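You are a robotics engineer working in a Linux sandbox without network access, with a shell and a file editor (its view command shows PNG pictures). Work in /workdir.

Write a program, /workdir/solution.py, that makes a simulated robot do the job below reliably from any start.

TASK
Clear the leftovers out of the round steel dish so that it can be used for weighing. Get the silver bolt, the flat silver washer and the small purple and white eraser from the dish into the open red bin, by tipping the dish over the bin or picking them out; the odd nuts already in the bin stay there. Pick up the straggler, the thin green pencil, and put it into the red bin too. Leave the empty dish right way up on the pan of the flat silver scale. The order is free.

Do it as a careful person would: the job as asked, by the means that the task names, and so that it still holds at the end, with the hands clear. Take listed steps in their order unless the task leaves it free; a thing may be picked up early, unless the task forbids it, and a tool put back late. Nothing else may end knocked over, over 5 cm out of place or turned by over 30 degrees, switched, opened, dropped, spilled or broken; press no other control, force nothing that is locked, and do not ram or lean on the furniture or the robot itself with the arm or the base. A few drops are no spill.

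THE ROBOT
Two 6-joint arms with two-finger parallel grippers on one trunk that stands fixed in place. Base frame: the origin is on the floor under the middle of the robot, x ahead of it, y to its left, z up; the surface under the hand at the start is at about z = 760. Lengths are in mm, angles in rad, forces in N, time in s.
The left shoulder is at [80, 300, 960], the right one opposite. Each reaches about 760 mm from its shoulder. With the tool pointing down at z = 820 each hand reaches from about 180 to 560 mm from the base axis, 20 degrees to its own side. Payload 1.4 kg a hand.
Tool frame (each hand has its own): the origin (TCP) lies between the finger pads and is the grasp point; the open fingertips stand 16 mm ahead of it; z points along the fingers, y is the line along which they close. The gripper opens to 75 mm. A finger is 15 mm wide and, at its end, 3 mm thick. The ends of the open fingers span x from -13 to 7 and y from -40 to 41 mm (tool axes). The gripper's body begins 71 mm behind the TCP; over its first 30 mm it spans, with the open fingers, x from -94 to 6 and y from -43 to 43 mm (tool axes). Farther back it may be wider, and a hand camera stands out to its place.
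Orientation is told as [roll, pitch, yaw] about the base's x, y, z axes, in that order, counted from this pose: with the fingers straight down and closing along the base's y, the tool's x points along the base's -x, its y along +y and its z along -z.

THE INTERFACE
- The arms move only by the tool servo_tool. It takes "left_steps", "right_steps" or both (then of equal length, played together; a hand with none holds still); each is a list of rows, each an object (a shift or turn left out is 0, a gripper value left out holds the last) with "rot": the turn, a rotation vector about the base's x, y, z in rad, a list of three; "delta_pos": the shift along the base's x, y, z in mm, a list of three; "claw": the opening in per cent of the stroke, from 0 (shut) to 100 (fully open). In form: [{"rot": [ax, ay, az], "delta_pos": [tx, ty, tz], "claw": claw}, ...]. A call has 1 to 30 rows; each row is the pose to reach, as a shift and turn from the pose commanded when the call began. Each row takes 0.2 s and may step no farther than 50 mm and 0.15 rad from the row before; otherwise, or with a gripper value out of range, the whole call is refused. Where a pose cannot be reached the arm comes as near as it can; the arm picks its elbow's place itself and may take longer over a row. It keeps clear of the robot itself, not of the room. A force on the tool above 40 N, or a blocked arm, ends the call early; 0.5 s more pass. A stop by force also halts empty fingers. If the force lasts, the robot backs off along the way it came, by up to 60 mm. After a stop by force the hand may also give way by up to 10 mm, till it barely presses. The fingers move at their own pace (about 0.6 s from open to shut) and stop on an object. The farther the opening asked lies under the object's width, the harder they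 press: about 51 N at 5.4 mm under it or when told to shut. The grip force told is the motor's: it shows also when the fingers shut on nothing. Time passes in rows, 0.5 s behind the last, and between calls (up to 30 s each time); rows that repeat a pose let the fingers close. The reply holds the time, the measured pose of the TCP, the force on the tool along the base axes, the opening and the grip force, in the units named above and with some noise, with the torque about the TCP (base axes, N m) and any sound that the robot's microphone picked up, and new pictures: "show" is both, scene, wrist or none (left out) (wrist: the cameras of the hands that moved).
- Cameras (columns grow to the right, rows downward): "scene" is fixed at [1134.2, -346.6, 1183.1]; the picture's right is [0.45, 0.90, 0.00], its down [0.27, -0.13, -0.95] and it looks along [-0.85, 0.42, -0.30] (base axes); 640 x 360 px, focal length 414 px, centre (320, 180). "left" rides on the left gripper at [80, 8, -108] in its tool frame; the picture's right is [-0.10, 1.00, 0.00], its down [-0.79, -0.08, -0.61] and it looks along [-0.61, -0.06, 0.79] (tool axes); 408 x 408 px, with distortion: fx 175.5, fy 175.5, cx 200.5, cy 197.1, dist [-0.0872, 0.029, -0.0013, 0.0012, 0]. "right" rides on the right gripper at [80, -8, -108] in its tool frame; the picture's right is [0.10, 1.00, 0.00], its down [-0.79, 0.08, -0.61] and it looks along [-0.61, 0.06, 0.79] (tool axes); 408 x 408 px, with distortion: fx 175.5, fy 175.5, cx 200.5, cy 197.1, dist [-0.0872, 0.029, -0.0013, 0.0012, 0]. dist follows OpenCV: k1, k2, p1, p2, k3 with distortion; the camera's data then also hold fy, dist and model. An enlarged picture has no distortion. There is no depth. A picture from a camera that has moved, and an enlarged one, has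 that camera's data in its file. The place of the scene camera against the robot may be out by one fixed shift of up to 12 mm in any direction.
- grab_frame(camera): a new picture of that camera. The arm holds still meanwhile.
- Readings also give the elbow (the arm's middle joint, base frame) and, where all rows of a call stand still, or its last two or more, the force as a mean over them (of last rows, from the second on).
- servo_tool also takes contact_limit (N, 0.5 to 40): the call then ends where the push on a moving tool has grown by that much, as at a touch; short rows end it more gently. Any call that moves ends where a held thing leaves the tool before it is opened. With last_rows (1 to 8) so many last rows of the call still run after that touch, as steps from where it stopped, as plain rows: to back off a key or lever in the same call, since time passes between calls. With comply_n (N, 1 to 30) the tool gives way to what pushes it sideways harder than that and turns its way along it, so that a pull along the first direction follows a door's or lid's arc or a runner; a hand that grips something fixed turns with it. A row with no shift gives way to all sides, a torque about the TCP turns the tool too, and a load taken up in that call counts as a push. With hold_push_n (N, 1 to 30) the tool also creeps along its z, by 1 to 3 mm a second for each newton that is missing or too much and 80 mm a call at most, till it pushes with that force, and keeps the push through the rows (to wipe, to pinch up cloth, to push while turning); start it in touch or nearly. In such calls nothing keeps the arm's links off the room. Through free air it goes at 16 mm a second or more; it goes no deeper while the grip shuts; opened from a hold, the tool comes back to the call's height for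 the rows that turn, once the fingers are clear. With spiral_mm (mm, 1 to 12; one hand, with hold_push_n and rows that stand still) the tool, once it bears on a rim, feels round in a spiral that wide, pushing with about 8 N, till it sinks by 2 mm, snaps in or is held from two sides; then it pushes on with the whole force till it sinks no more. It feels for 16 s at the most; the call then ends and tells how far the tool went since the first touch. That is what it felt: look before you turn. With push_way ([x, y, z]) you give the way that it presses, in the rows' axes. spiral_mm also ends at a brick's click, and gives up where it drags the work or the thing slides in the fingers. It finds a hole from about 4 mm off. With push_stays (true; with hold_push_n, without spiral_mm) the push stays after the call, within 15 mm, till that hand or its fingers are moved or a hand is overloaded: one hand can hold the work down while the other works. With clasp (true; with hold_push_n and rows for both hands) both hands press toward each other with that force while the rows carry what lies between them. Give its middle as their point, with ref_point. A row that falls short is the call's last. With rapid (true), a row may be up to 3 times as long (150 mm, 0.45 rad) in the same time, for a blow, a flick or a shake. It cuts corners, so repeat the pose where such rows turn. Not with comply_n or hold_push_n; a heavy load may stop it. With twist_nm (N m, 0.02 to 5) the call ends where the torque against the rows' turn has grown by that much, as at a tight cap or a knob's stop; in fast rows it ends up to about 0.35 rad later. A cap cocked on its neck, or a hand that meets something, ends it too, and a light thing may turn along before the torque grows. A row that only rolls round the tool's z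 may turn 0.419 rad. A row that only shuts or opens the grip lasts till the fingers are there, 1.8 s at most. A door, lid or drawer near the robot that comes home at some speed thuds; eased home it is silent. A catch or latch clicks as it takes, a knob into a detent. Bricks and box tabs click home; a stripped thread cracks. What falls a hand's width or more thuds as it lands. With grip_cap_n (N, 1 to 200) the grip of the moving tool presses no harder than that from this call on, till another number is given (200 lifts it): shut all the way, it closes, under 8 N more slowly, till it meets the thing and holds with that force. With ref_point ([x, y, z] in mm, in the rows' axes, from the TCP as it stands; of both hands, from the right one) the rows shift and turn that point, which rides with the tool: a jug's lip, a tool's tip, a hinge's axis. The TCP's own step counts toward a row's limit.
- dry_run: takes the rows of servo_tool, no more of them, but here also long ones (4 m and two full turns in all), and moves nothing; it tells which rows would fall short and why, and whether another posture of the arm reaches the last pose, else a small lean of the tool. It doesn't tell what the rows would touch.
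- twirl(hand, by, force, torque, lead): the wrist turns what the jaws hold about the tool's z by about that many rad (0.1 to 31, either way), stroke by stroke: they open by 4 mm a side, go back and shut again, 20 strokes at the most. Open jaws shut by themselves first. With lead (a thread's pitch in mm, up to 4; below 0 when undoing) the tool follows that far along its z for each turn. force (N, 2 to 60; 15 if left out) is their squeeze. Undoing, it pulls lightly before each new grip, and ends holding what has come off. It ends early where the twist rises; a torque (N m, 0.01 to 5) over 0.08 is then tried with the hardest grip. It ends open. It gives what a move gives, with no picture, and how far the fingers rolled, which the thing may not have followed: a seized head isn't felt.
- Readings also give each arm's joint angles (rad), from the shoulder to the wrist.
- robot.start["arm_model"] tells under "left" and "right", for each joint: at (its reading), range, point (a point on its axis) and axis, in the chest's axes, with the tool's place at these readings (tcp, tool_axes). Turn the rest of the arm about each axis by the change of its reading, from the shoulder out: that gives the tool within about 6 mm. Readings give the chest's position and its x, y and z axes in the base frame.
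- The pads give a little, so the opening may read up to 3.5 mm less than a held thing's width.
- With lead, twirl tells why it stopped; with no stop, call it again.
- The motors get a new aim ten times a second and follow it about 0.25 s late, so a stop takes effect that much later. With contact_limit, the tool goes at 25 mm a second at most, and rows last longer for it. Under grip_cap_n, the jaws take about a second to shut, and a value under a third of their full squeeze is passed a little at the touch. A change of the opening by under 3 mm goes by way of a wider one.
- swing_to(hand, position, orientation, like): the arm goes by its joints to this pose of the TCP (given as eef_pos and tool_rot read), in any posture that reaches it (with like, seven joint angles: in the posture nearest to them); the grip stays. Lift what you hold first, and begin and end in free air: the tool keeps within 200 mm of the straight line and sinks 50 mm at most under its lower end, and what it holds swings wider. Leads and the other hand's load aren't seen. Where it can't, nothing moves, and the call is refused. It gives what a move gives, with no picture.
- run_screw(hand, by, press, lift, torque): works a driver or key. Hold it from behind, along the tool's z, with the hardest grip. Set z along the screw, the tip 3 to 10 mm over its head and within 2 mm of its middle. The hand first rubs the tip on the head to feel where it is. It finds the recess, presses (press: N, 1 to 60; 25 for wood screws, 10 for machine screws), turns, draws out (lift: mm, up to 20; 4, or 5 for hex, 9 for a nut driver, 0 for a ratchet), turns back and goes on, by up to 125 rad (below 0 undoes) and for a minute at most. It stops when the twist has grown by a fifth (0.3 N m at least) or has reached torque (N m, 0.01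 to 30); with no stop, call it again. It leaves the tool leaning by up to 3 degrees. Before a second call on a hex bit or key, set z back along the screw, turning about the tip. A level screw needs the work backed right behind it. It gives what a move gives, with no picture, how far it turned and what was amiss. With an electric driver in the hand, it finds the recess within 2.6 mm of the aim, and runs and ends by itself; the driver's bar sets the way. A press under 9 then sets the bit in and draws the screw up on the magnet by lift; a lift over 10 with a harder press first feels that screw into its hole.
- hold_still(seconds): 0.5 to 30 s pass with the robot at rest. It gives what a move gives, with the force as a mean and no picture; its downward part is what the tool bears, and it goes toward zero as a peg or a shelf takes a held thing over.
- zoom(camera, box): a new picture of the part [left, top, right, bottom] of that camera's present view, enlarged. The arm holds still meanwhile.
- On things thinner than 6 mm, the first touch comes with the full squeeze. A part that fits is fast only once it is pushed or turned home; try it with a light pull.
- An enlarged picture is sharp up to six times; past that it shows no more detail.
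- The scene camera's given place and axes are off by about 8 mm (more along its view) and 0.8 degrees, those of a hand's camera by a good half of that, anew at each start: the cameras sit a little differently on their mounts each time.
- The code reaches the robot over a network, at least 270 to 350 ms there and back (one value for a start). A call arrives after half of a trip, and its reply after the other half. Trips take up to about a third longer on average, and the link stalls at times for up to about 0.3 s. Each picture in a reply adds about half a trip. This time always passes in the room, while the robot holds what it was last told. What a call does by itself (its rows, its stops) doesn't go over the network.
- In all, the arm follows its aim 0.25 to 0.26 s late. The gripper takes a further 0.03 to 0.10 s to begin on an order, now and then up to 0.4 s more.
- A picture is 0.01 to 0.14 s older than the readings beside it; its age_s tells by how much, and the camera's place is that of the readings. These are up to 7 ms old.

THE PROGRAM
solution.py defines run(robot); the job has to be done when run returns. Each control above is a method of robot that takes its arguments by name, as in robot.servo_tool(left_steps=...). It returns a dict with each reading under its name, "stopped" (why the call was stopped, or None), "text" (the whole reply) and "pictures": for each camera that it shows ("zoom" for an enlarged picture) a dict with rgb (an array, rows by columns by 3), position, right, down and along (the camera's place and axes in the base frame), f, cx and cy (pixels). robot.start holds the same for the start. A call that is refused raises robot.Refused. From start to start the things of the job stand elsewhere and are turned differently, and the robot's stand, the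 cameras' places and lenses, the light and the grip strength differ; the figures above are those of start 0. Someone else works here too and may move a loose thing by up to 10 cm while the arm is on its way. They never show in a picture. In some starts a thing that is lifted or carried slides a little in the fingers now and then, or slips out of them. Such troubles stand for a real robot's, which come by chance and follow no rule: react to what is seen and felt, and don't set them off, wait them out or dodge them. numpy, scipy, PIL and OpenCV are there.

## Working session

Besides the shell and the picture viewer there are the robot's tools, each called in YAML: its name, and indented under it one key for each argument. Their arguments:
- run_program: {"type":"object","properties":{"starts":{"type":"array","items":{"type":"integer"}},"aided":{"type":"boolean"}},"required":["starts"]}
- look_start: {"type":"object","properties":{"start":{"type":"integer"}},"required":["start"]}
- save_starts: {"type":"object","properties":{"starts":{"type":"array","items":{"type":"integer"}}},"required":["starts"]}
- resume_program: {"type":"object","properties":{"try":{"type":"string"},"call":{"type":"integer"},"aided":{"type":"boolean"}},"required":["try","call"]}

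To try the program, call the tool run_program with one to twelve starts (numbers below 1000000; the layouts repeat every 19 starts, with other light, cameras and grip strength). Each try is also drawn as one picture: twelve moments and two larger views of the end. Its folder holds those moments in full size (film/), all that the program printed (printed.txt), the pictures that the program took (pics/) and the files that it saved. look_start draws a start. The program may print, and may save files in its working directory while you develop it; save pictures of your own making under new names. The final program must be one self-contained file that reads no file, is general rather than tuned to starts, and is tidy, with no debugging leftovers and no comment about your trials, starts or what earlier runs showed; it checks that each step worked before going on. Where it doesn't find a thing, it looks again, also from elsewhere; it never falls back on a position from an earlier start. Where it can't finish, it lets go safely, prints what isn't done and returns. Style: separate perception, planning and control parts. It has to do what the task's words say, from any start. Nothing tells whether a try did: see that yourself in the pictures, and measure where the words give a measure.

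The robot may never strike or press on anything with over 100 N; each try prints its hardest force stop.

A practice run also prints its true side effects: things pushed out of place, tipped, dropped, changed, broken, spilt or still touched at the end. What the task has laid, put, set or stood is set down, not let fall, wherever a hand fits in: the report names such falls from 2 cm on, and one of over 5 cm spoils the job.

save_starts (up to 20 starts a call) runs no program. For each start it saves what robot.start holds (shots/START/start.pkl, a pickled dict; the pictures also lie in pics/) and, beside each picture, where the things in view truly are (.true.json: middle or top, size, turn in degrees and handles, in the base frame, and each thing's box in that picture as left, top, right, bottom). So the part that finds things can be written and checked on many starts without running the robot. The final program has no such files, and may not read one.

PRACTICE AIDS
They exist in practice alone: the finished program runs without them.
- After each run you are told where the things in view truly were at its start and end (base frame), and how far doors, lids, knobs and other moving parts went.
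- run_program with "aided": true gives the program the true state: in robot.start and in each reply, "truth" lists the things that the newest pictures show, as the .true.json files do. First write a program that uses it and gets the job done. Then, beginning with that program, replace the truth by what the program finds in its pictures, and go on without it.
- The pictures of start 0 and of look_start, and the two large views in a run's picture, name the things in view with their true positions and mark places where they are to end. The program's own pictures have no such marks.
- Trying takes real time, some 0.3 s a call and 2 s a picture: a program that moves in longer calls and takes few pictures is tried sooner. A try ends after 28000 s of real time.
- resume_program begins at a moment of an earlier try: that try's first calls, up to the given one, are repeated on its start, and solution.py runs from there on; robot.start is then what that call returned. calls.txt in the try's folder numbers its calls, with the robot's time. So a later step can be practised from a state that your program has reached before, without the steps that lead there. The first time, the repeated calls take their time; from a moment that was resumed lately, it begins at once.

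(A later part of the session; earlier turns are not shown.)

View /workdir/v/a.png

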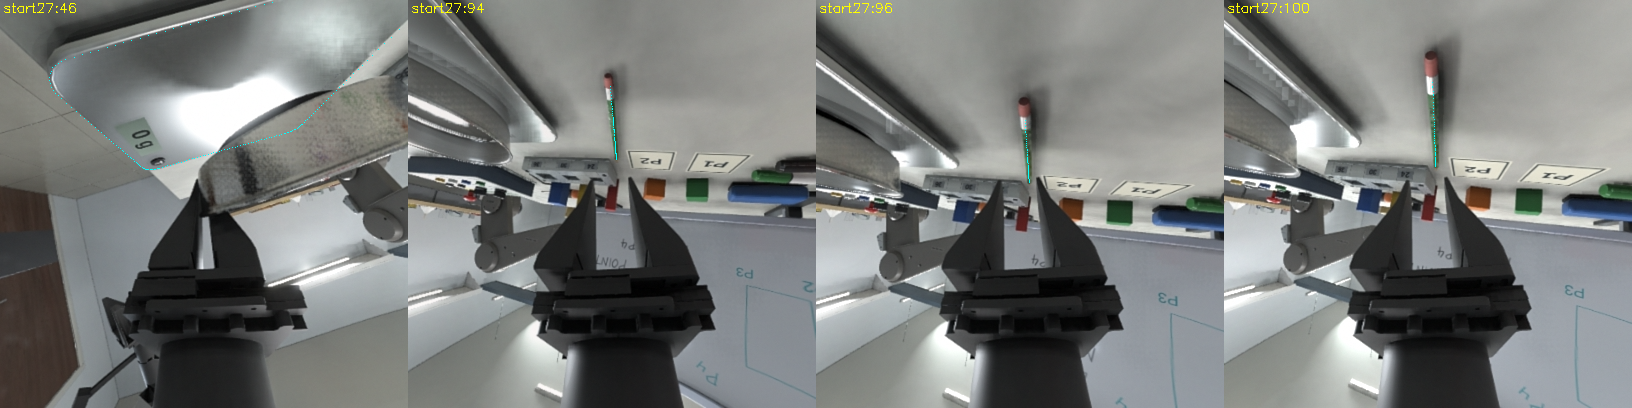

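```bash
cd /workdir; wc -l src/*; cat src/a_head.py src/b_geom.py src/c_things.py
```

```text
   14 src/a_head.py
  172 src/b_geom.py
   66 src/c_things.py
  170 src/d_view.py
  379 src/e_shapes.py
   53 src/f_eyes.py
  329 src/p_plan.py
  154 src/r_control.py
  532 src/s_job.py
 1869 total
"""Empty the steel dish and the stray pencil into the red bin, and stand the dish on the scale.

Parts: geometry and kinematics, perception, planning, control, and the job itself.
Lengths are in mm and angles in rad. A pose is a 4 x 4 matrix in the base frame.
"""
import itertools

import cv2
import numpy as np
from scipy import ndimage
from scipy.optimize import least_squares
from scipy.spatial.transform import Rotation

HANDS = ("left", "right")


# ======================================================================================
# Geometry and kinematics
# ======================================================================================

UP = np.array([0.0, 0.0, 1.0])
TOOL_DOWN = np.diag([-1.0, 1.0, -1.0])


def unit(v):
    v = np.asarray(v, float)
    return v / np.maximum(np.linalg.norm(v, axis=-1, keepdims=True), 1e-9)


def wrap(angle):
    return (angle + np.pi) % (2 * np.pi) - np.pi


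def heading(angle):
    return np.stack([np.cos(angle), np.sin(angle), np.zeros_like(angle, float)], axis=-1)


def turn(vector):
    """The rotation matrix of a rotation vector (or of many)."""
    vector = np.asarray(vector, float)
    return Rotation.from_rotvec(vector.reshape(-1, 3)).as_matrix().reshape(vector.shape + (3,))


def grid(*values):
    """All combinations of the values, as one array for each."""
    return [a.ravel() for a in np.meshgrid(*[np.asarray(v, float) for v in values], indexing="ij")]


def about(axis, angles):
    return turn(np.asarray(axis, float) * np.asarray(angles, float)[..., None])


def turn_vector(matrix):
    return Rotation.from_matrix(matrix).as_rotvec()


def pose(position=(0, 0, 0), axes=np.eye(3)):
    position, axes = np.asarray(position, float), np.asarray(axes, float)
    out = np.zeros(np.broadcast_shapes(position.shape[:-1], axes.shape[:-2]) + (4, 4))
    out[..., :3, :3], out[..., :3, 3], out[..., 3, 3] = axes, position, 1.0
    return out


def flat_pose(x, y, z, yaw):
    return pose((x, y, z), turn(UP * yaw))


def yaw_of(frame):
    return np.arctan2(frame[..., 1, 0], frame[..., 0, 0])


def inverse(frame):
    back = np.swapaxes(frame[..., :3, :3], -1, -2)
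    return pose(-(back @ frame[..., :3, 3:])[..., 0], back)


def apply(frame, points):
    """Points (n x 3) given in a frame (or in each of many), in that frame's parent."""
    return np.asarray(points, float) @ np.swapaxes(frame[..., :3, :3], -1, -2) + frame[..., None, :3, 3]


def shifted(frame, by):
    out = np.array(frame, float)
    out[..., :3, 3] += by
    return out


def gap(a, b):
    """The distance and the angle between two poses."""
    return np.linalg.norm(a[:3, 3] - b[:3, 3]), np.linalg.norm(turn_vector(b[:3, :3] @ a[:3, :3].T))


def blend(a, b, step=25.0, angle_step=0.09):
    """Poses on the straight way from a (left out) to b."""
    distance, angle = gap(a, b)
    count = max(1, int(np.ceil(max(distance / step, angle / angle_step))))
    share = np.arange(1, count + 1)[:, None] / count
    spin = turn_vector(b[:3, :3] @ a[:3, :3].T)
    return pose(a[:3, 3] + share * (b[:3, 3] - a[:3, 3]), turn(share * spin) @ a[:3, :3])


class Arm:
    """Closed-form kinematics of one arm, built from the robot's own arm model.

    Its angles are: swing about the vertical, pitch of the upper arm, of the forearm and of the
    wrist (each against the link before), sideways bend of the wrist, and roll of the hand.
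    The hand is truly turned against its reading by tilt, given as if the arm pointed ahead.
    """

    JOINTS = [0, 1, 3, 4, 5, 6]

    def __init__(self, model, chest):
        point = np.array(model["point"])[self.JOINTS] + chest
        axis = np.array(model["axis"])[self.JOINTS]
        tool = pose(np.array(model["tcp"]) + chest, np.array(model["tool_axes"]).T)
        wrist = point[5] + axis[5] * np.dot(point[4] - point[5], axis[5])
        self.base = np.array([point[0, 0], point[0, 1], point[1, 2]])
        self.shoulder_out = np.linalg.norm(point[1, :2] - point[0, :2])
        self.links = [np.linalg.norm(b - a) for a, b in zip(point[1:4], [point[2], point[3], wrist])]
        self.wrist_in_tool = apply(inverse(tool), wrist[None])[0]
        self.tilt = np.zeros(3)
        now = self.inverse(tool)
        side = heading(now[0] + np.pi / 2)
        wrist_link = unit(wrist - point[3])
        own_axes = np.array([UP, side, side, side, np.cross(wrist_link, side), tool[:3, 2]])
        self.sign = np.sign(np.sum(own_axes * axis, axis=1))
        self.zero = now - self.sign * np.array(model["at"])[self.JOINTS]
        self.limits = np.sort(self.zero[:, None] + self.sign[:, None] * np.array(model["range"])[self.JOINTS], axis=1)

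    def swung(self, tool):
        """The turn about the vertical from straight ahead to where the tool is."""
        away = tool[..., :3, 3] - self.base
        return about(UP, np.arctan2(away[..., 1], away[..., 0]))

    def true_pose(self, reading):
        return pose(reading[..., :3, 3], turn(self.swung(reading) @ self.tilt) @ reading[..., :3, :3])

    def reading_for(self, tool):
        return pose(tool[..., :3, 3], turn(self.swung(tool) @ -self.tilt) @ tool[..., :3, :3])

    def inverse(self, tool):
        """The angles for tool poses; the elbow's is 0 (straight) where the pose is too far off."""
        tool = self.reading_for(tool)
        wrist = tool[..., :3, :3] @ self.wrist_in_tool + tool[..., :3, 3] - self.base
        swing = np.arctan2(wrist[..., 1], wrist[..., 0])
        out, side = heading(swing), heading(swing + np.pi / 2)
        x, z = tool[..., :3, 0], tool[..., :3, 2]
        bend = np.arcsin(np.clip(np.sum(z * side, -1), -1, 1))
        pitch = np.arctan2(np.sum(z * out, -1), z[..., 2]) % (2 * np.pi)
        upper, fore, last = self.links
        ahead = np.hypot(wrist[..., 0], wrist[..., 1]) - self.shoulder_out - last * np.sin(pitch)
        above = wrist[..., 2] - last * np.cos(pitch)
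        elbow = np.arccos(np.clip((ahead ** 2 + above ** 2 - upper ** 2 - fore ** 2) / (2 * upper * fore), -1, 1))
        shoulder = np.arctan2(ahead, above) - np.arctan2(fore * np.sin(elbow), upper + fore * np.cos(elbow))
        x_rest = np.cos(pitch)[..., None] * out - np.sin(pitch)[..., None] * UP
        roll = np.arctan2(np.sum(np.cross(x_rest, x) * z, -1), np.sum(x_rest * x, -1))
        return np.stack([swing, shoulder, elbow, wrap(pitch - shoulder - elbow), bend, roll], axis=-1)

    def joints(self, q):
        """The places of the shoulder, the elbow, the wrist's first joint and the wrist's middle."""
        out = heading(q[..., 0])
        places = [self.base + self.shoulder_out * out]
        for length, pitch in zip(self.links, np.moveaxis(np.cumsum(q[..., 1:4], axis=-1), -1, 0)):
            places.append(places[-1] + length * (np.sin(pitch)[..., None] * out + np.cos(pitch)[..., None] * UP))
        return places

    def link_balls(self, q):
        """The centres and radii of balls that fill the links from the elbow to the wrist."""
        _, elbow, first, wrist = self.joints(q)
        motor = wrist + 68 * np.cross(unit(wrist - first), heading(q[..., 0] + np.pi / 2))
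        centres = [elbow + share * (first - elbow) for share in (0, 0.3, 0.55, 0.8, 1)] + [wrist, motor]
        return np.stack(centres, axis=-2), np.array([50, 32, 32, 35, 46, 38, 38.0])

    def forward(self, q):
        out, side = heading(q[..., 0]), heading(q[..., 0] + np.pi / 2)
        pitch, bend, roll = np.sum(q[..., 1:4], axis=-1)[..., None], q[..., 4:5], q[..., 5:6]
        z = np.cos(bend) * (np.sin(pitch) * out + np.cos(pitch) * UP) + np.sin(bend) * side
        x_rest = np.cos(pitch) * out - np.sin(pitch) * UP
        x = np.cos(roll) * x_rest + np.sin(roll) * np.cross(z, x_rest)
        axes = np.stack([x, np.cross(z, x), z], axis=-1)
        return self.true_pose(pose(self.joints(q)[3] - axes @ self.wrist_in_tool, axes))

    def slack(self, q):
        """How far the angles stay from their limits, from a straight elbow and from a locked wrist."""
        to_limit = np.minimum(q - self.limits[:, 0], self.limits[:, 1] - q).min(axis=-1)
        return np.minimum(to_limit, np.minimum(q[..., 2] - 0.25, 1.5 - np.abs(q[..., 4])))


# ======================================================================================
# What the things and the hand are like
# ======================================================================================
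# A thing's frame stands at the middle of its underside, with z up. The bin's low front and
# the scale's display face their frames' -y; the pencil lies along its frame's x.

TABLE = 760.0
DISH_RADIUS, DISH_HEIGHT = 74.0, 42.0
DISH_FLOOR_RADIUS, DISH_FLOOR = 61.0, 13.0
DISH_FLARE = np.radians(18)
DISH_WALL = np.array([-np.sin(DISH_FLARE), 0, -np.cos(DISH_FLARE)])
BIN_SIZE = np.array([150.0, 235.0, 125.0])
BIN_FRONT, BIN_WALL, BIN_TAPER = 66.0, 6.0, 4.0
SCALE_SIZE = np.array([170.0, 220.0, 18.0])
SCALE_PAN = np.array([0.0, 18.0, 18.0])
PENCIL_LENGTH, PENCIL_RADIUS = 172.0, 4.0
FINGERTIP, STROKE = 16.0, 75.0


def ring(radius, height, count):
    return radius * heading(np.arange(count) * 2 * np.pi / count) + UP * height


def balls(points, radius):
    return np.column_stack([points, np.full(len(points), float(radius))])


def ball_row(a, b, count, radius):
    return balls(np.linspace(a, b, count), radius)


def finger_balls(opening):
    """Balls (x, y, z, radius) that fill both fingers, in the tool frame."""
    rows = []
    for z, back, radius, count in ((13, -7, 3, 3), (4, -15, 3.5, 4), (-6, -23, 4.5, 4), (-17, -31, 6, 4),
                                   (-30, -40, 8.5, 4), (-46, -55, 12, 4), (-60, -80, 13, 6)):
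        for side in (-1, 1):
            y = side * (opening / 2 + radius)
            rows.append(ball_row((7 - radius, y, z), (back, y, z), count, radius))
    return np.vstack(rows)


PALM_BALLS = np.vstack(
    [ball_row((-4, y, -73), (-84, y, -73), 6, 12) for y in (-36, 36)]
    + [ball_row((x, -18, -73), (x, 18, -73), 3, 12) for x in (-4, -84)]
    + [ball_row((-44, 0, -105), (-44, 0, -165), 3, 33), balls([(-80, 0, -100)], 18)])
CAMERA_BALLS = np.vstack([ball_row((0, 0, -125), (70, 0, -120), 6, 12), balls([(88, -7, -118), (88, 7, -118)], 18)])
BODY_BALLS = np.vstack([PALM_BALLS, CAMERA_BALLS])
THING_BALLS = {
    "dish": np.vstack([balls(ring(70, 38, 32), 5), balls(ring(58, 20, 20), 9), balls(ring(46, 7, 12), 7), balls(ring(22, 9, 5), 9)]),
    "pencil": ball_row((-82, 0, 4), (82, 0, 4), 22, PENCIL_RADIUS)}
THING_WEIGHTS = {"dish": 3.0, "pencil": 0.05}


def moved_balls(frame, shape):
    return np.column_stack([apply(frame, shape[:, :3]), shape[:, 3]])


OPENINGS, LIFT = {"dish": 26.0, "pencil": 28.0}, 70.0
GRIP_WIDTHS = {"dish": (1.0, 9.0), "pencil": (3.0, 11.0)}
KEY_POINTS = {
    "dish": ring(DISH_RADIUS + 15, 30, 16), "pencil": np.vstack([np.linspace((-105, y, 4), (105, y, 4), 8) for y in (-15, 15)]),
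    "bin": np.column_stack(grid((-85, 0, 85), (-125, 0, 125), (10, 125))),
    "scale": np.column_stack(grid((-100, -50, 0, 50, 100), (-125, -60, 0, 60, 125), (18,)))}
```

```bash
cd /workdir; cat src/p_plan.py src/r_control.py
```

```text
# ======================================================================================
# Planning
# ======================================================================================

class Obstacles:
    """The known solids of the room, and how far balls stay from them."""

    FAR = 60.0

    def __init__(self, things, other_arm=None):
        self.boxes = [(np.eye(4), (-45, -385, 850), (135, 385, 925)), (np.eye(4), (-60, -60, 0), (60, 60, 1600))]
        self.dish = things.get("dish")
        self.other_arm = other_arm
        if things.get("bin") is not None:
            x, y, z = BIN_SIZE / (2, 2, 1)
            self.boxes += [(things["bin"], low, high) for low, high in (
                ((-x, -y, 0), (BIN_WALL - x, y, z)), ((x - BIN_WALL, -y, 0), (x, y, z)),
                ((-x, y - BIN_WALL, 0), (x, y, z)), ((-x, y - 14, z - 28), (x, y, z)),
                ((-x, -y, 0), (x, BIN_WALL - y, BIN_FRONT)))]
        if things.get("scale") is not None:
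            x, y, z = SCALE_SIZE / (2, 2, 1)
            self.boxes.append((things["scale"], (-x, -y, 0), (x, y, z)))

    def distance(self, centres, radii):
        """The least gap for each set of balls; centres is sets x balls x 3."""
        out = np.full(centres.shape[:-1], self.FAR)
        radii = np.broadcast_to(radii, out.shape)
        for frame, low, high in self.boxes:
            near = centres[..., 2] - radii < frame[2, 3] + high[2] + self.FAR
            local = (centres[near] - frame[:3, 3]) @ frame[:3, :3]
            beyond = np.maximum(np.subtract(low, local), local - high)
            away = np.linalg.norm(np.maximum(beyond, 0), axis=-1) + np.minimum(beyond.max(axis=-1), 0)
            out[near] = np.minimum(out[near], away - radii[near])
        if self.dish is not None:
            local = (centres - self.dish[:3, 3]) @ self.dish[:3, :3]
            wall = DISH_RADIUS - np.clip(DISH_HEIGHT - local[..., 2], 0, 30) * np.tan(DISH_FLARE)
            beyond = np.stack([np.hypot(local[..., 0], local[..., 1]) - wall, local[..., 2] - DISH_HEIGHT], axis=-1)
            away = np.linalg.norm(np.maximum(beyond, 0), axis=-1) + np.minimum(beyond.max(axis=-1), 0)
            out = np.minimum(out, away - radii)
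        if self.other_arm is not None:
            for *centre, radius in self.other_arm:
                out = np.minimum(out, np.linalg.norm(centres - centre, axis=-1) - radius - radii)
        return out.min(axis=-1)


class Planner:
    """Finds grasps, pours, places and ways for one arm among given obstacles."""

    LEAST_SLACK, CLUTTER, MOST_LEAN = 0.08, 30.0, np.radians(40)
    HOVERS = (105.0, 50.0)
    TIP_IN_DISH = np.array([64.0, 0.0, 19.0])
    POUR_TILTS = np.radians([30, 55, 75, 95, 110, 122])
    LIP_HEIGHTS = np.arange(70.0, 231.0, 16.0)

    def __init__(self, arm, things, other_arm=None, tried=()):
        self.arm, self.things, self.other_arm, self.tried = arm, things, other_arm, tried

    def obstacles(self, *without):
        return Obstacles({name: frame for name, frame in self.things.items() if name not in without}, self.other_arm)

    def room(self, tools, obstacles, opening, load=None, floor=None):
        """The slack of the joints and the gap to the obstacles for each tool pose.

        load is balls in the tool frame, one set for all poses or one for each. With floor, the
        fingers and the load have to stay over that height too. The gap is -99 out of reach.
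        """
        shape = tools.shape[:-2]
        tools = tools.reshape(-1, 4, 4)
        q = self.arm.inverse(tools)
        slack, gaps = self.arm.slack(q), np.full(len(tools), -99.0)
        reachable = np.flatnonzero(slack > 0)
        fingers = finger_balls(opening)
        if load is not None and load.ndim > 2:
            load = np.broadcast_to(load, shape + load.shape[-2:]).reshape(len(tools), -1, 4)
        for start in range(0, len(reachable), 1000):
            some = reachable[start:start + 1000]
            groups = [(*self.arm.link_balls(q[some]), TABLE), (apply(tools[some], BODY_BALLS[:, :3]), BODY_BALLS[:, 3], TABLE),
                      (apply(tools[some], fingers[:, :3]), fingers[:, 3], floor)]
            if load is not None:
                held = load[some] if load.ndim > 2 else load
                groups.append((apply(tools[some], held[..., :3]), held[..., 3], floor))
            least = np.full(len(some), np.inf)
            for centres, radii, lowest in groups:
                least = np.minimum(least, obstacles.distance(centres, radii))
                if lowest is not None:
                    least = np.minimum(least, (centres[..., 2] - radii).min(axis=-1) - lowest)
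            gaps[some] = least
        return slack.reshape(shape), gaps.reshape(shape)

    def merit(self, slack, gaps, enough_gap, least_gap):
        """0 for ample room, lower for less, and minus infinity for too little."""
        value = -3.0 * np.maximum(0.3 - slack, 0) - 1.5 * np.maximum(1 - gaps / enough_gap, 0)
        return np.where((slack >= self.LEAST_SLACK) & (gaps >= least_gap), value, -np.inf)

    # ---- ways through free air ----

    def joint_way(self, points):
        """Tool poses along straight lines in joint space through the given angles."""
        q = [points[0][None]]
        for a, b in zip(points[:-1], points[1:]):
            fine = self.arm.forward(np.linspace(a, b, 9))
            travel = np.linalg.norm(np.diff(fine[:, :3, 3], axis=0), axis=1).max() * 8
            spin = np.linalg.norm(turn_vector(fine[1:, :3, :3] @ np.swapaxes(fine[:-1, :3, :3], 1, 2)), axis=1).max() * 8
            q.append(np.linspace(a, b, int(max(travel / 30, spin / 0.11)) + 2)[1:])
        return self.arm.forward(np.vstack(q))

    def way(self, start, goal, opening, load=None, upright=None, margin=25.0):
        """Tool poses from start to goal that keep clear; upright is a tool-frame axis to keep up."""
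        obstacles = self.obstacles()
        first, last = self.arm.inverse(start), self.arm.inverse(goal)
        ends = np.array([start, goal])
        end_slack, end_gaps = self.room(ends, obstacles, opening, load, TABLE + self.CLUTTER)
        random = np.random.default_rng(0)
        best, best_lack = None, np.inf
        for attempt in range(120):
            vias = []
            if attempt:
                lift, spread = 0.06 * (1 + (attempt - 1) % 8), 0.02 * ((attempt - 1) // 8)
                for share in (0.08, 0.92):
                    via = first + share * (last - first) + lift * np.array([0, -0.8, -0.5, 0.9, 0, 0])
                    via += spread * random.normal(size=6)
                    via[2] = max(via[2], 0.45)
                    vias.append(np.clip(via, self.arm.limits[:, 0] + 0.12, self.arm.limits[:, 1] - 0.12))
            tools = self.joint_way([first, *vias, last])
            slack, gaps = self.room(tools, obstacles, opening, load, TABLE + self.CLUTTER)
            from_ends = np.linalg.norm(tools[:, None, :3, 3] - ends[:, :3, 3], axis=-1)
            wanted = np.minimum(margin, (end_gaps - 2 + 0.25 * from_ends).min(axis=1))
            lack = max(0.0, (wanted - gaps).max()) + 500 * max(0.0, min(end_slack.min(), 0.05) - slack.min() - 0.01)
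            if upright is not None:
                lean = np.arccos(np.clip((tools[:, :3, :3] @ upright)[:, 2], -1, 1))
                lack += 100 * max(0.0, lean.max() - max(self.MOST_LEAN, lean[0], lean[-1]) - 0.02)
            if lack < best_lack:
                best, best_lack = tools[1:], lack
            if lack == 0:
                break
        return best if best_lack < margin - 8 else None

    def way_out(self, tool, opening, load=None):
        """Tool poses that lead up and away from wherever the hand is."""
        inward = unit((self.arm.base - tool[:3, 3]) * (1, 1, 0))
        back, aside, tilt = grid((-15, 0, 20, 45), (-25, 0, 25), (0, 0.15, 0.3))
        rise = np.clip(TABLE + 170 - tool[2, 3], 30, 150)
        ends = tool[:3, 3] + back[:, None] * inward + aside[:, None] * np.cross(UP, inward) + UP * rise
        share = np.linspace(0.1, 1, 10)[:, None, None]
        tools = pose(tool[:3, 3] + share * (ends - tool[:3, 3]), turn(share * np.cross(UP, inward) * tilt[:, None]) @ tool[:3, :3])
        slack, gaps = self.room(tools, self.obstacles(), opening, load)
        merit = np.minimum(gaps, 20).mean(axis=0) + 100 * np.minimum(slack.min(axis=0), 0.1) - 5 * tilt - 0.05 * np.hypot(back, aside)
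        return tools[:, np.argmax(merit)]

    def parking(self):
        """A pose with the arm folded and swung out to its own side."""
        side = np.sign(self.arm.base[1])
        return pose(self.arm.base * (1, 1, 0) + (150, side * 200, TABLE + 230), about(UP, side * np.pi / 4) @ TOOL_DOWN)

    def search_places(self):
        """Places on the bench that this hand looks at when a thing is missing."""
        side = np.sign(self.arm.base[1])
        return [pose(self.arm.base * (1, 1, 0) + 430 * heading(side * angle) + UP * TABLE) for angle in np.radians([-35.0, 5, 45, 85])]

    def look(self, points, distance, camera, hiding, near, load=None, upright=None, earlier=()):
        """(merit, tool pose) for the best view of the points, close to a given pose in the joints.

        camera and the balls that hide a part of its picture are in the tool frame. Views like
        those from the earlier camera places are avoided.
        """
        tilt, toward, roll, far = grid(np.radians([0, 14, 28, 42, 56]), np.radians(np.arange(0, 360, 30)),
                                       np.radians(np.arange(0, 360, 20)), (1.0, 1.25))
        slant, centre = turn(np.cross(heading(toward), UP) * tilt[:, None]), points.mean(axis=0)
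        axes = slant @ about(UP, roll) @ TOOL_DOWN @ turn((0, 0.2, 0))
        eyes = centre + slant[:, :, 2] * distance * far[:, None]
        tools = pose(eyes - axes @ camera.place, axes)
        merit = self.merit(*self.room(tools, self.obstacles(), STROKE, load, TABLE + self.CLUTTER), 45, 30)
        if upright is not None:
            merit[(axes @ upright)[:, 2] < np.cos(self.MOST_LEAN)] = -np.inf
        visible = sample(free_mask(camera, hiding), camera.project(apply(inverse(tools), points))).mean(axis=1)
        sight = centre + 30 * UP + unit(eyes - centre)[:, None] * np.arange(60.0, 240, 20)[:, None]
        blocked = np.clip(1 - self.obstacles("dish", "scale").distance(sight, 0.0) / 50, 0, 1) * (centre[2] < TABLE + 50)
        travel = np.abs(self.arm.inverse(tools) - self.arm.inverse(near)) @ (1.0, 0.6, 0.6, 0.5, 0.6, 0.4)
        merit += 4 * (visible - 1) - 0.8 * tilt - 0.8 * (far - 1) - blocked - 0.25 * travel
        for eye in earlier:
            merit -= 2 * np.clip(1 - np.linalg.norm(eyes - eye, axis=1) / 130, 0, 1)
        return merit.max(), tools[np.argmax(merit)]

    # ---- taking and leaving ----

    def rank_grasps(self, tools, grips, bonus, obstacles, opening, enough_gap, least_gap):
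        """(merit, tool pose, grip) for the grasps that can be come at and lifted from, the best first."""
        stages = np.stack([tools, shifted(tools, UP * LIFT), *[hover_over(tools, height) for height in self.HOVERS]])
        slack, gaps = self.room(stages, obstacles, opening)
        merit = bonus + self.merit(slack.min(axis=0), gaps.min(axis=0), enough_gap, least_gap)
        for tried in self.tried:
            alike = np.linalg.norm(tools[:, :3, 3] - tried[:3, 3], axis=1) / 40 + np.abs(tools - tried)[:, :3, :3].max(axis=(1, 2)) / 0.5
            merit -= 0.4 * np.clip(1.2 - alike, 0, 1)
        return [(merit[i], tools[i], grips[i]) for i in np.argsort(-merit) if np.isfinite(merit[i])]

    def grasp(self, name, spot, for_bin=False, contents=()):
        """(merit, tool pose, grip) of the best grasp for taking a thing to the bin, if asked for, and then to spot."""
        best, onward = (-np.inf, None, None), {}
        after = Planner(self.arm, {other: frame for other, frame in self.things.items() if other != name})
        for merit, tool, grip in self.dish_grasps(contents) if name == "dish" else self.pencil_grasps():
            if merit > best[0] and grip.tobytes() not in onward:
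                onward[grip.tobytes()] = after.onward_merit(name, grip, spot, for_bin)
                best = max(best, (merit + onward[grip.tobytes()], tool, grip), key=lambda plan: plan[0])
        return best

    def onward_merit(self, name, grip, spot, for_bin):
        """How well a grip serves for what comes next. The pencil may lie a little off along its length."""
        if name == "pencil" and for_bin:
            return min(self.pencil_into_bin(shifted(grip, (off, 0, 0)))[0] for off in (-8, 8))
        placing = self.place(name, grip, all_round(spot))[0]
        return self.pour(grip)[0] + max(placing, -2.0) if for_bin else placing

    def place(self, name, grip, frames, near=None):
        """(merit, tool pose) for setting the held thing down at one of the poses, on an edge if need be."""
        swings = np.array([0, -0.15, 0.15, -0.3, 0.3, -0.45, 0.45])[:, None]
        tools, load = frames @ grip @ pose(axes=about((0, 1, 0), swings)), moved_balls(inverse(grip), THING_BALLS[name])
        tools = shifted(tools, UP * (frames[:, 2, 3] - (apply(tools, load[:, :3])[..., 2] - load[:, 3]).min(axis=-1))[..., None])
        slack, gaps = self.room(np.stack([tools, shifted(tools, UP * 45), hover_over(tools, 45)]), self.obstacles(), OPENINGS[name])
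        merit = self.merit(slack.min(axis=0), gaps.min(axis=0), 25, 7) - 8 * np.abs(swings)
        beside = self.obstacles("scale") if name == "dish" else self.obstacles()
        merit -= np.clip(1 - beside.distance(apply(tools, load[:, :3]), load[:, 3]) / 15, 0, None)
        detour = 0 if near is None else 0.003 * np.linalg.norm((tools - near)[..., :2, 3], axis=-1)
        best = np.unravel_index(np.argmax(merit - detour), merit.shape)
        return merit[best], tools[best]

    # ---- the dish ----

    def rim_grip(self, outward, lean):
        """The tool pose in the frame of a dish that is pinched at its rim on that frame's x."""
        y = outward * np.cross(DISH_WALL, (0, 1, 0))
        axes = np.column_stack([np.cross(y, DISH_WALL), y, DISH_WALL]) @ turn((0, -lean, 0))
        return pose(self.TIP_IN_DISH - axes[:, 2] * FINGERTIP, axes)

    def dish_grasps(self, contents):
        """The ranked ways to pinch the rim of the standing dish, with the inner finger clear of its contents."""
        around, outward, lean = grid(np.radians(np.arange(0, 360, 15)), (-1, 1), np.radians([20, 35, 48]))
        grips = np.array([self.rim_grip(*choice) for choice in zip(outward, lean)])
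        tools = pose(self.things["dish"][:3, 3], about(UP, around)) @ grips
        inner = apply(tools, [(-4, 0, FINGERTIP)])[:, 0] - heading(around) * OPENINGS["dish"] / 2
        apart = np.linalg.norm(inner[:, None, :2] - np.reshape(contents, (-1, 3))[:, :2], axis=-1).min(axis=1, initial=99)
        bonus = -0.3 * np.abs(lean - np.radians(20)) - 0.5 * np.clip(1 - apart / 16, 0, 1)
        return self.rank_grasps(tools, grips, bonus, self.obstacles("dish"), OPENINGS["dish"], 25, 7)

    def pour(self, grip):
        """(merit, tool poses) for tipping the held dish with its lowest lip over the bin's middle."""
        options = [self.pour_over_lip(grip, lip_at) for lip_at in np.radians(np.arange(70, 291, 20))]
        return max(options, key=lambda option: option[0])

    def pour_over_lip(self, grip, lip_at):
        """The best pour over one point of the rim; at each tilt the dish may swivel, rise or sink."""
        bin_frame, obstacles = self.things["bin"], self.obstacles()
        toward, height = grid(np.radians(np.arange(0, 360, 12)), self.LIP_HEIGHTS)
        aim = apply(bin_frame, (0, 12, 0) - heading(toward) * (14, 25, 0) + UP * height[:, None])
        tilted = about(UP, toward + yaw_of(bin_frame)) @ about((0, 1, 0), self.POUR_TILTS)[:, None] @ about(UP, -lip_at)
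        tools = pose(aim - tilted @ (DISH_RADIUS * heading(lip_at) + UP * DISH_HEIGHT), tilted) @ grip
        q = self.arm.inverse(tools)
        if not (self.arm.slack(q) >= self.LEAST_SLACK).any(axis=1).all():
            return -np.inf, None
        load = moved_balls(inverse(grip), THING_BALLS["dish"])
        spilling = (self.POUR_TILTS > np.radians(70))[:, None]
        merit = (self.merit(*self.room(tools, obstacles, 3.0, load), 28, 18)
                 + spilling * 0.1 * np.sin(toward) - np.where(spilling, 0.012, 0.002) * (height - self.LIP_HEIGHTS[0]))
        total, choices = merit[0], []
        for stage in range(1, len(merit)):
            step = np.abs(q[stage][:, None] - q[stage - 1][None]).max(axis=-1)
            swivel = np.abs(wrap(toward[:, None] - toward[None]))
            reach = total[None] - 4 * np.maximum(step - 0.45, 0) - 0.6 * swivel ** 2 - 0.003 * np.abs(height[:, None] - height[None])
            reach[step > 0.9] = -np.inf
            choices.append(reach.argmax(axis=1))
            total = reach.max(axis=1) + merit[stage]
        if not np.isfinite(total.max()):
            return -np.inf, None
        picks = [total.argmax()]
        for choice in choices[::-1]:
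            picks.insert(0, choice[picks[0]])
        keys = tools[np.arange(len(picks)), picks]
        path = np.vstack([keys[:1]] + [blend(a, b, 15, 0.07) for a, b in zip(keys[:-1], keys[1:])])
        slack, gaps = self.room(path, obstacles, 3.0, load)
        if slack.min() < 0.05 or gaps.min() < 13:
            return -np.inf, None
        return total.max() / 4 - 0.2 * abs(np.sin(lip_at)), path

    # ---- the pencil ----

    def pencil_grasps(self):
        """The ranked ways to pinch the lying pencil."""
        along, flip, lean, side = grid((-30, -15, 0, 15, 30), (0, np.pi), np.radians([-20, -10, 0, 10, 20, 30, 40]),
                                       np.radians([-12, 0, 12]))
        axes = about((0, 1, 0), -lean) @ TOOL_DOWN
        grips = pose(along[:, None] * (1.0, 0, 0) - axes[:, :, 2] * FINGERTIP + UP * 1.0, axes)
        tools = self.things["pencil"] @ pose(axes=about(UP, flip) @ about((1, 0, 0), side)) @ grips
        bonus = -0.004 * np.abs(along) - 0.3 * np.abs(lean - 0.1) - 2.0 * np.abs(side)
        return self.rank_grasps(tools, grips, bonus, self.obstacles(), OPENINGS["pencil"], 16, 4)

    def pencil_into_bin(self, grip):
        """(merit, tool pose low in the bin, tool pose over the bin) for the held pencil."""
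        x, y, end, skew, dip, roll = grid((-16, 0, 16), (-14, -7, 0, 8), (-np.pi / 2, np.pi / 2), np.radians([-12, 0, 12]),
                                          np.radians([-20, -12, -6, 0, 6, 12, 20]), np.radians([-24, -12, 0, 12, 24]))
        axes = about(UP, end + skew) @ about((0, 1, 0), dip) @ about((1, 0, 0), roll)
        height = 6 + np.abs(np.sin(dip)) * PENCIL_LENGTH / 2
        tools = self.things["bin"] @ pose(np.column_stack([x, y, height]), axes) @ grip
        load, obstacles = moved_balls(inverse(grip), THING_BALLS["pencil"]), self.obstacles()
        slack, gaps = self.room(tools, obstacles, 22.0, load)
        merit = self.merit(slack, gaps, 20, 5) - 2.0 * np.abs(dip) - 6.0 * dip ** 2 - 0.3 * np.abs(roll)
        best = (-np.inf, None, None)
        for i in np.argsort(-merit)[:12]:
            if merit[i] <= best[0]:
                break
            inward = unit((self.arm.base - tools[i, :3, 3]) * (1, 1, 0))
            for tilt in (0.0, 0.12, 0.24, 0.36):
                over = shifted(tools[i], UP * (BIN_SIZE[2] + 22))
                over[:3, :3] = turn(np.cross(UP, inward) * tilt) @ over[:3, :3]
                slack, gaps = self.room(blend(over, tools[i], 15), obstacles, 22.0, load)
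                value = merit[i] + 0.5 * self.merit(slack.min(), gaps.min(), 20, 4) - 0.2 * tilt
                if value > best[0]:
                    best = (value, tools[i], over)
        return best


def hover_over(tool, distance):
    """The tool pose drawn back by that far, halfway between straight up and along the fingers."""
    return shifted(tool, distance * unit(UP - tool[..., :3, 2]))


def all_round(spot):
    """Level poses at a spot, turned every way."""
    return pose(spot, about(UP, np.radians(np.arange(0, 360, 7.5))))


# ======================================================================================
# Control
# ======================================================================================

class Setback(Exception):
    """A step did not work out; the job goes on from what is seen next."""


class Link:
    """The way to the robot; keeps the latest readings."""

    def __init__(self, robot):
        self.robot, self.reading = robot, robot.start

    def call(self, control, **arguments):
        try:
            self.reading = {**self.reading, **getattr(self.robot, control)(**arguments)}
        except self.robot.Refused as refusal:
            raise Setback(f"{control} was refused: {refusal}") from refusal
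        return self.reading


class Load:
    """A held thing: its name, the tool's pose in its frame, and where it and the tool were when it was taken."""

    def __init__(self, name, grip, origin, taken_at):
        self.name, self.grip, self.origin, self.taken_at = name, grip, origin, taken_at

    @property
    def balls(self):
        return moved_balls(inverse(self.grip), THING_BALLS[self.name])


class Hand:
    """Moves one soft arm. Its aim leads the wanted pose by the joints' friction and the load's sag.

    In free air the aim is reckoned anew from the readings after each call, so that what is left
    of the error is made good by the next one. While the tool touches something, it is carried on.
    """

    FRICTION = np.radians([0.15, 0.45, 0.28, 0.2, 0.28, 0.22])
    STIFFNESS = np.array([80.0, 80.0, 80.0, 10.0, 10.0, 10.0]) * 1000
    MOST_ROWS = 30

    def __init__(self, link, side):
        self.link, self.side = link, side
        self.arm = Arm(link.reading["arm_model"][side], np.array(link.reading["chest position"]))
        self.aim, self.wanted, self.drift = self.reading, self.angles, np.zeros(6)
        self.load, self.bearing, self.touching = None, False, False

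    @property
    def reading(self):
        axes = Rotation.from_euler("xyz", self.link.reading[self.side + "_tool_rot"]).as_matrix() @ TOOL_DOWN
        return pose(self.link.reading[self.side + "_eef_pos"], axes)

    @property
    def tool(self):
        return self.arm.true_pose(self.reading)

    @property
    def angles(self):
        return self.arm.inverse(self.tool)

    @property
    def width(self):
        return self.link.reading[self.side + "_grip_width"]

    @property
    def lost_load(self):
        return self.load is not None and self.width < GRIP_WIDTHS[self.load.name][0]

    def balls_in_view(self, with_load=True):
        """Balls, in the tool frame, for all that hides a part of this hand's own picture."""
        load = [self.load.balls] if self.load and with_load else []
        return np.vstack([finger_balls(self.width), PALM_BALLS, *load])

    def balls(self):
        """Balls, in the base frame, that fill the forearm, the hand and its load."""
        shape = np.vstack([self.balls_in_view(), CAMERA_BALLS])
        return np.vstack([moved_balls(self.tool, shape), np.column_stack(self.arm.link_balls(self.angles))])

    def aim_for(self, q):
        lead = self.FRICTION * self.drift
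        if self.load and self.bearing:
            weight, centre = THING_WEIGHTS[self.load.name], inverse(self.load.grip)[None, :3, 3]
            heights = apply(self.arm.forward(q + 1e-4 * np.eye(7, 6)), centre)[:, 0, 2]
            lead = lead * (1 + 0.18 * weight) + weight * (heights[:6] - heights[6]) / 1e-4 / self.STIFFNESS
        return self.arm.reading_for(self.arm.forward(np.clip(q + lead, self.arm.limits[:, 0] + 0.01, self.arm.limits[:, 1] - 0.01)))

    def play(self, aims, opening):
        """Sends aims to the robot, in as few calls as its limits allow."""
        aims = np.vstack([blend(a, b, 45, 0.14) for a, b in zip([self.aim] + aims[:-1], aims)])
        for first in range(0, len(aims), self.MOST_ROWS):
            part = aims[first:first + self.MOST_ROWS]
            rows = [{"delta_pos": (aim[:3, 3] - self.aim[:3, 3]).tolist(),
                     "rot": turn_vector(aim[:3, :3] @ self.aim[:3, :3].T).tolist()} for aim in part]
            if opening is not None:
                rows = [{**row, "claw": 100 * opening / STROKE} for row in rows]
            stopped = self.link.call("servo_tool", **{self.side + "_steps": rows})["stopped"]
            self.aim = part[-1]
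            if stopped or self.lost_load:
                self.bearing &= not self.lost_load
                self.aim, self.touching = self.aim_for(self.angles), False
                raise Setback(f"the {self.load.name} slipped out" if self.lost_load else f"the {self.side} arm was {stopped}")

    def follow(self, tools, opening=None, touching=False, rows=24):
        """Moves along tool poses, and corrects the aim after so many rows each time."""
        for part in np.array_split(self.arm.inverse(np.asarray(tools)), -(-len(tools) // rows)):
            aims, before = [], self.wanted if self.touching else self.angles
            for q in part:
                self.drift, before = np.clip(self.drift + (q - before) / 0.004, -1, 1), q
                aims.append(self.aim_for(q))
            self.play(aims + aims[-1:], opening)
            self.wanted, self.touching = part[-1], touching
            if not touching:
                self.aim = self.aim_for(self.angles)
                distance, angle = gap(self.tool, self.arm.forward(self.wanted))
                if distance > 35 or angle > 0.2:
                    raise Setback(f"the {self.side} arm fell short")

    def slide(self, goal, step=15.0, **how):
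        """Moves straight to a pose."""
        self.follow(blend(self.tool, goal, step), **how)

    def settle(self, goal, within=2.0):
        for _ in range(3):
            if gap(self.tool, goal)[0] > within:
                self.slide(goal)

    def set_opening(self, opening):
        self.play([self.aim] * 5, opening)

    def touch_down(self, goal, deepest=40.0):
        """Sinks until the tool lags behind; gives how far over goal it met something, or None."""
        for depth in np.arange(10.0, deepest + 1, 10.0):
            start = self.arm.forward(self.wanted) if self.touching else self.tool
            self.follow(blend(start, shifted(goal, -UP * depth), 5.0), touching=True)
            if self.tool[2, 3] - (goal[2, 3] - depth) > 6.0:
                return self.tool[2, 3] - goal[2, 3]
        return None

    def ease(self):
        """Stops pressing: aims at where the tool is, and leaves a load's weight to what it stands on."""
        self.bearing = False
        self.drift = np.zeros(6)
        self.wanted = self.angles
        self.follow([self.tool] * 2, touching=True)

    def release(self, opening):
        self.ease()
        self.load = None
        self.set_opening(opening)
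```

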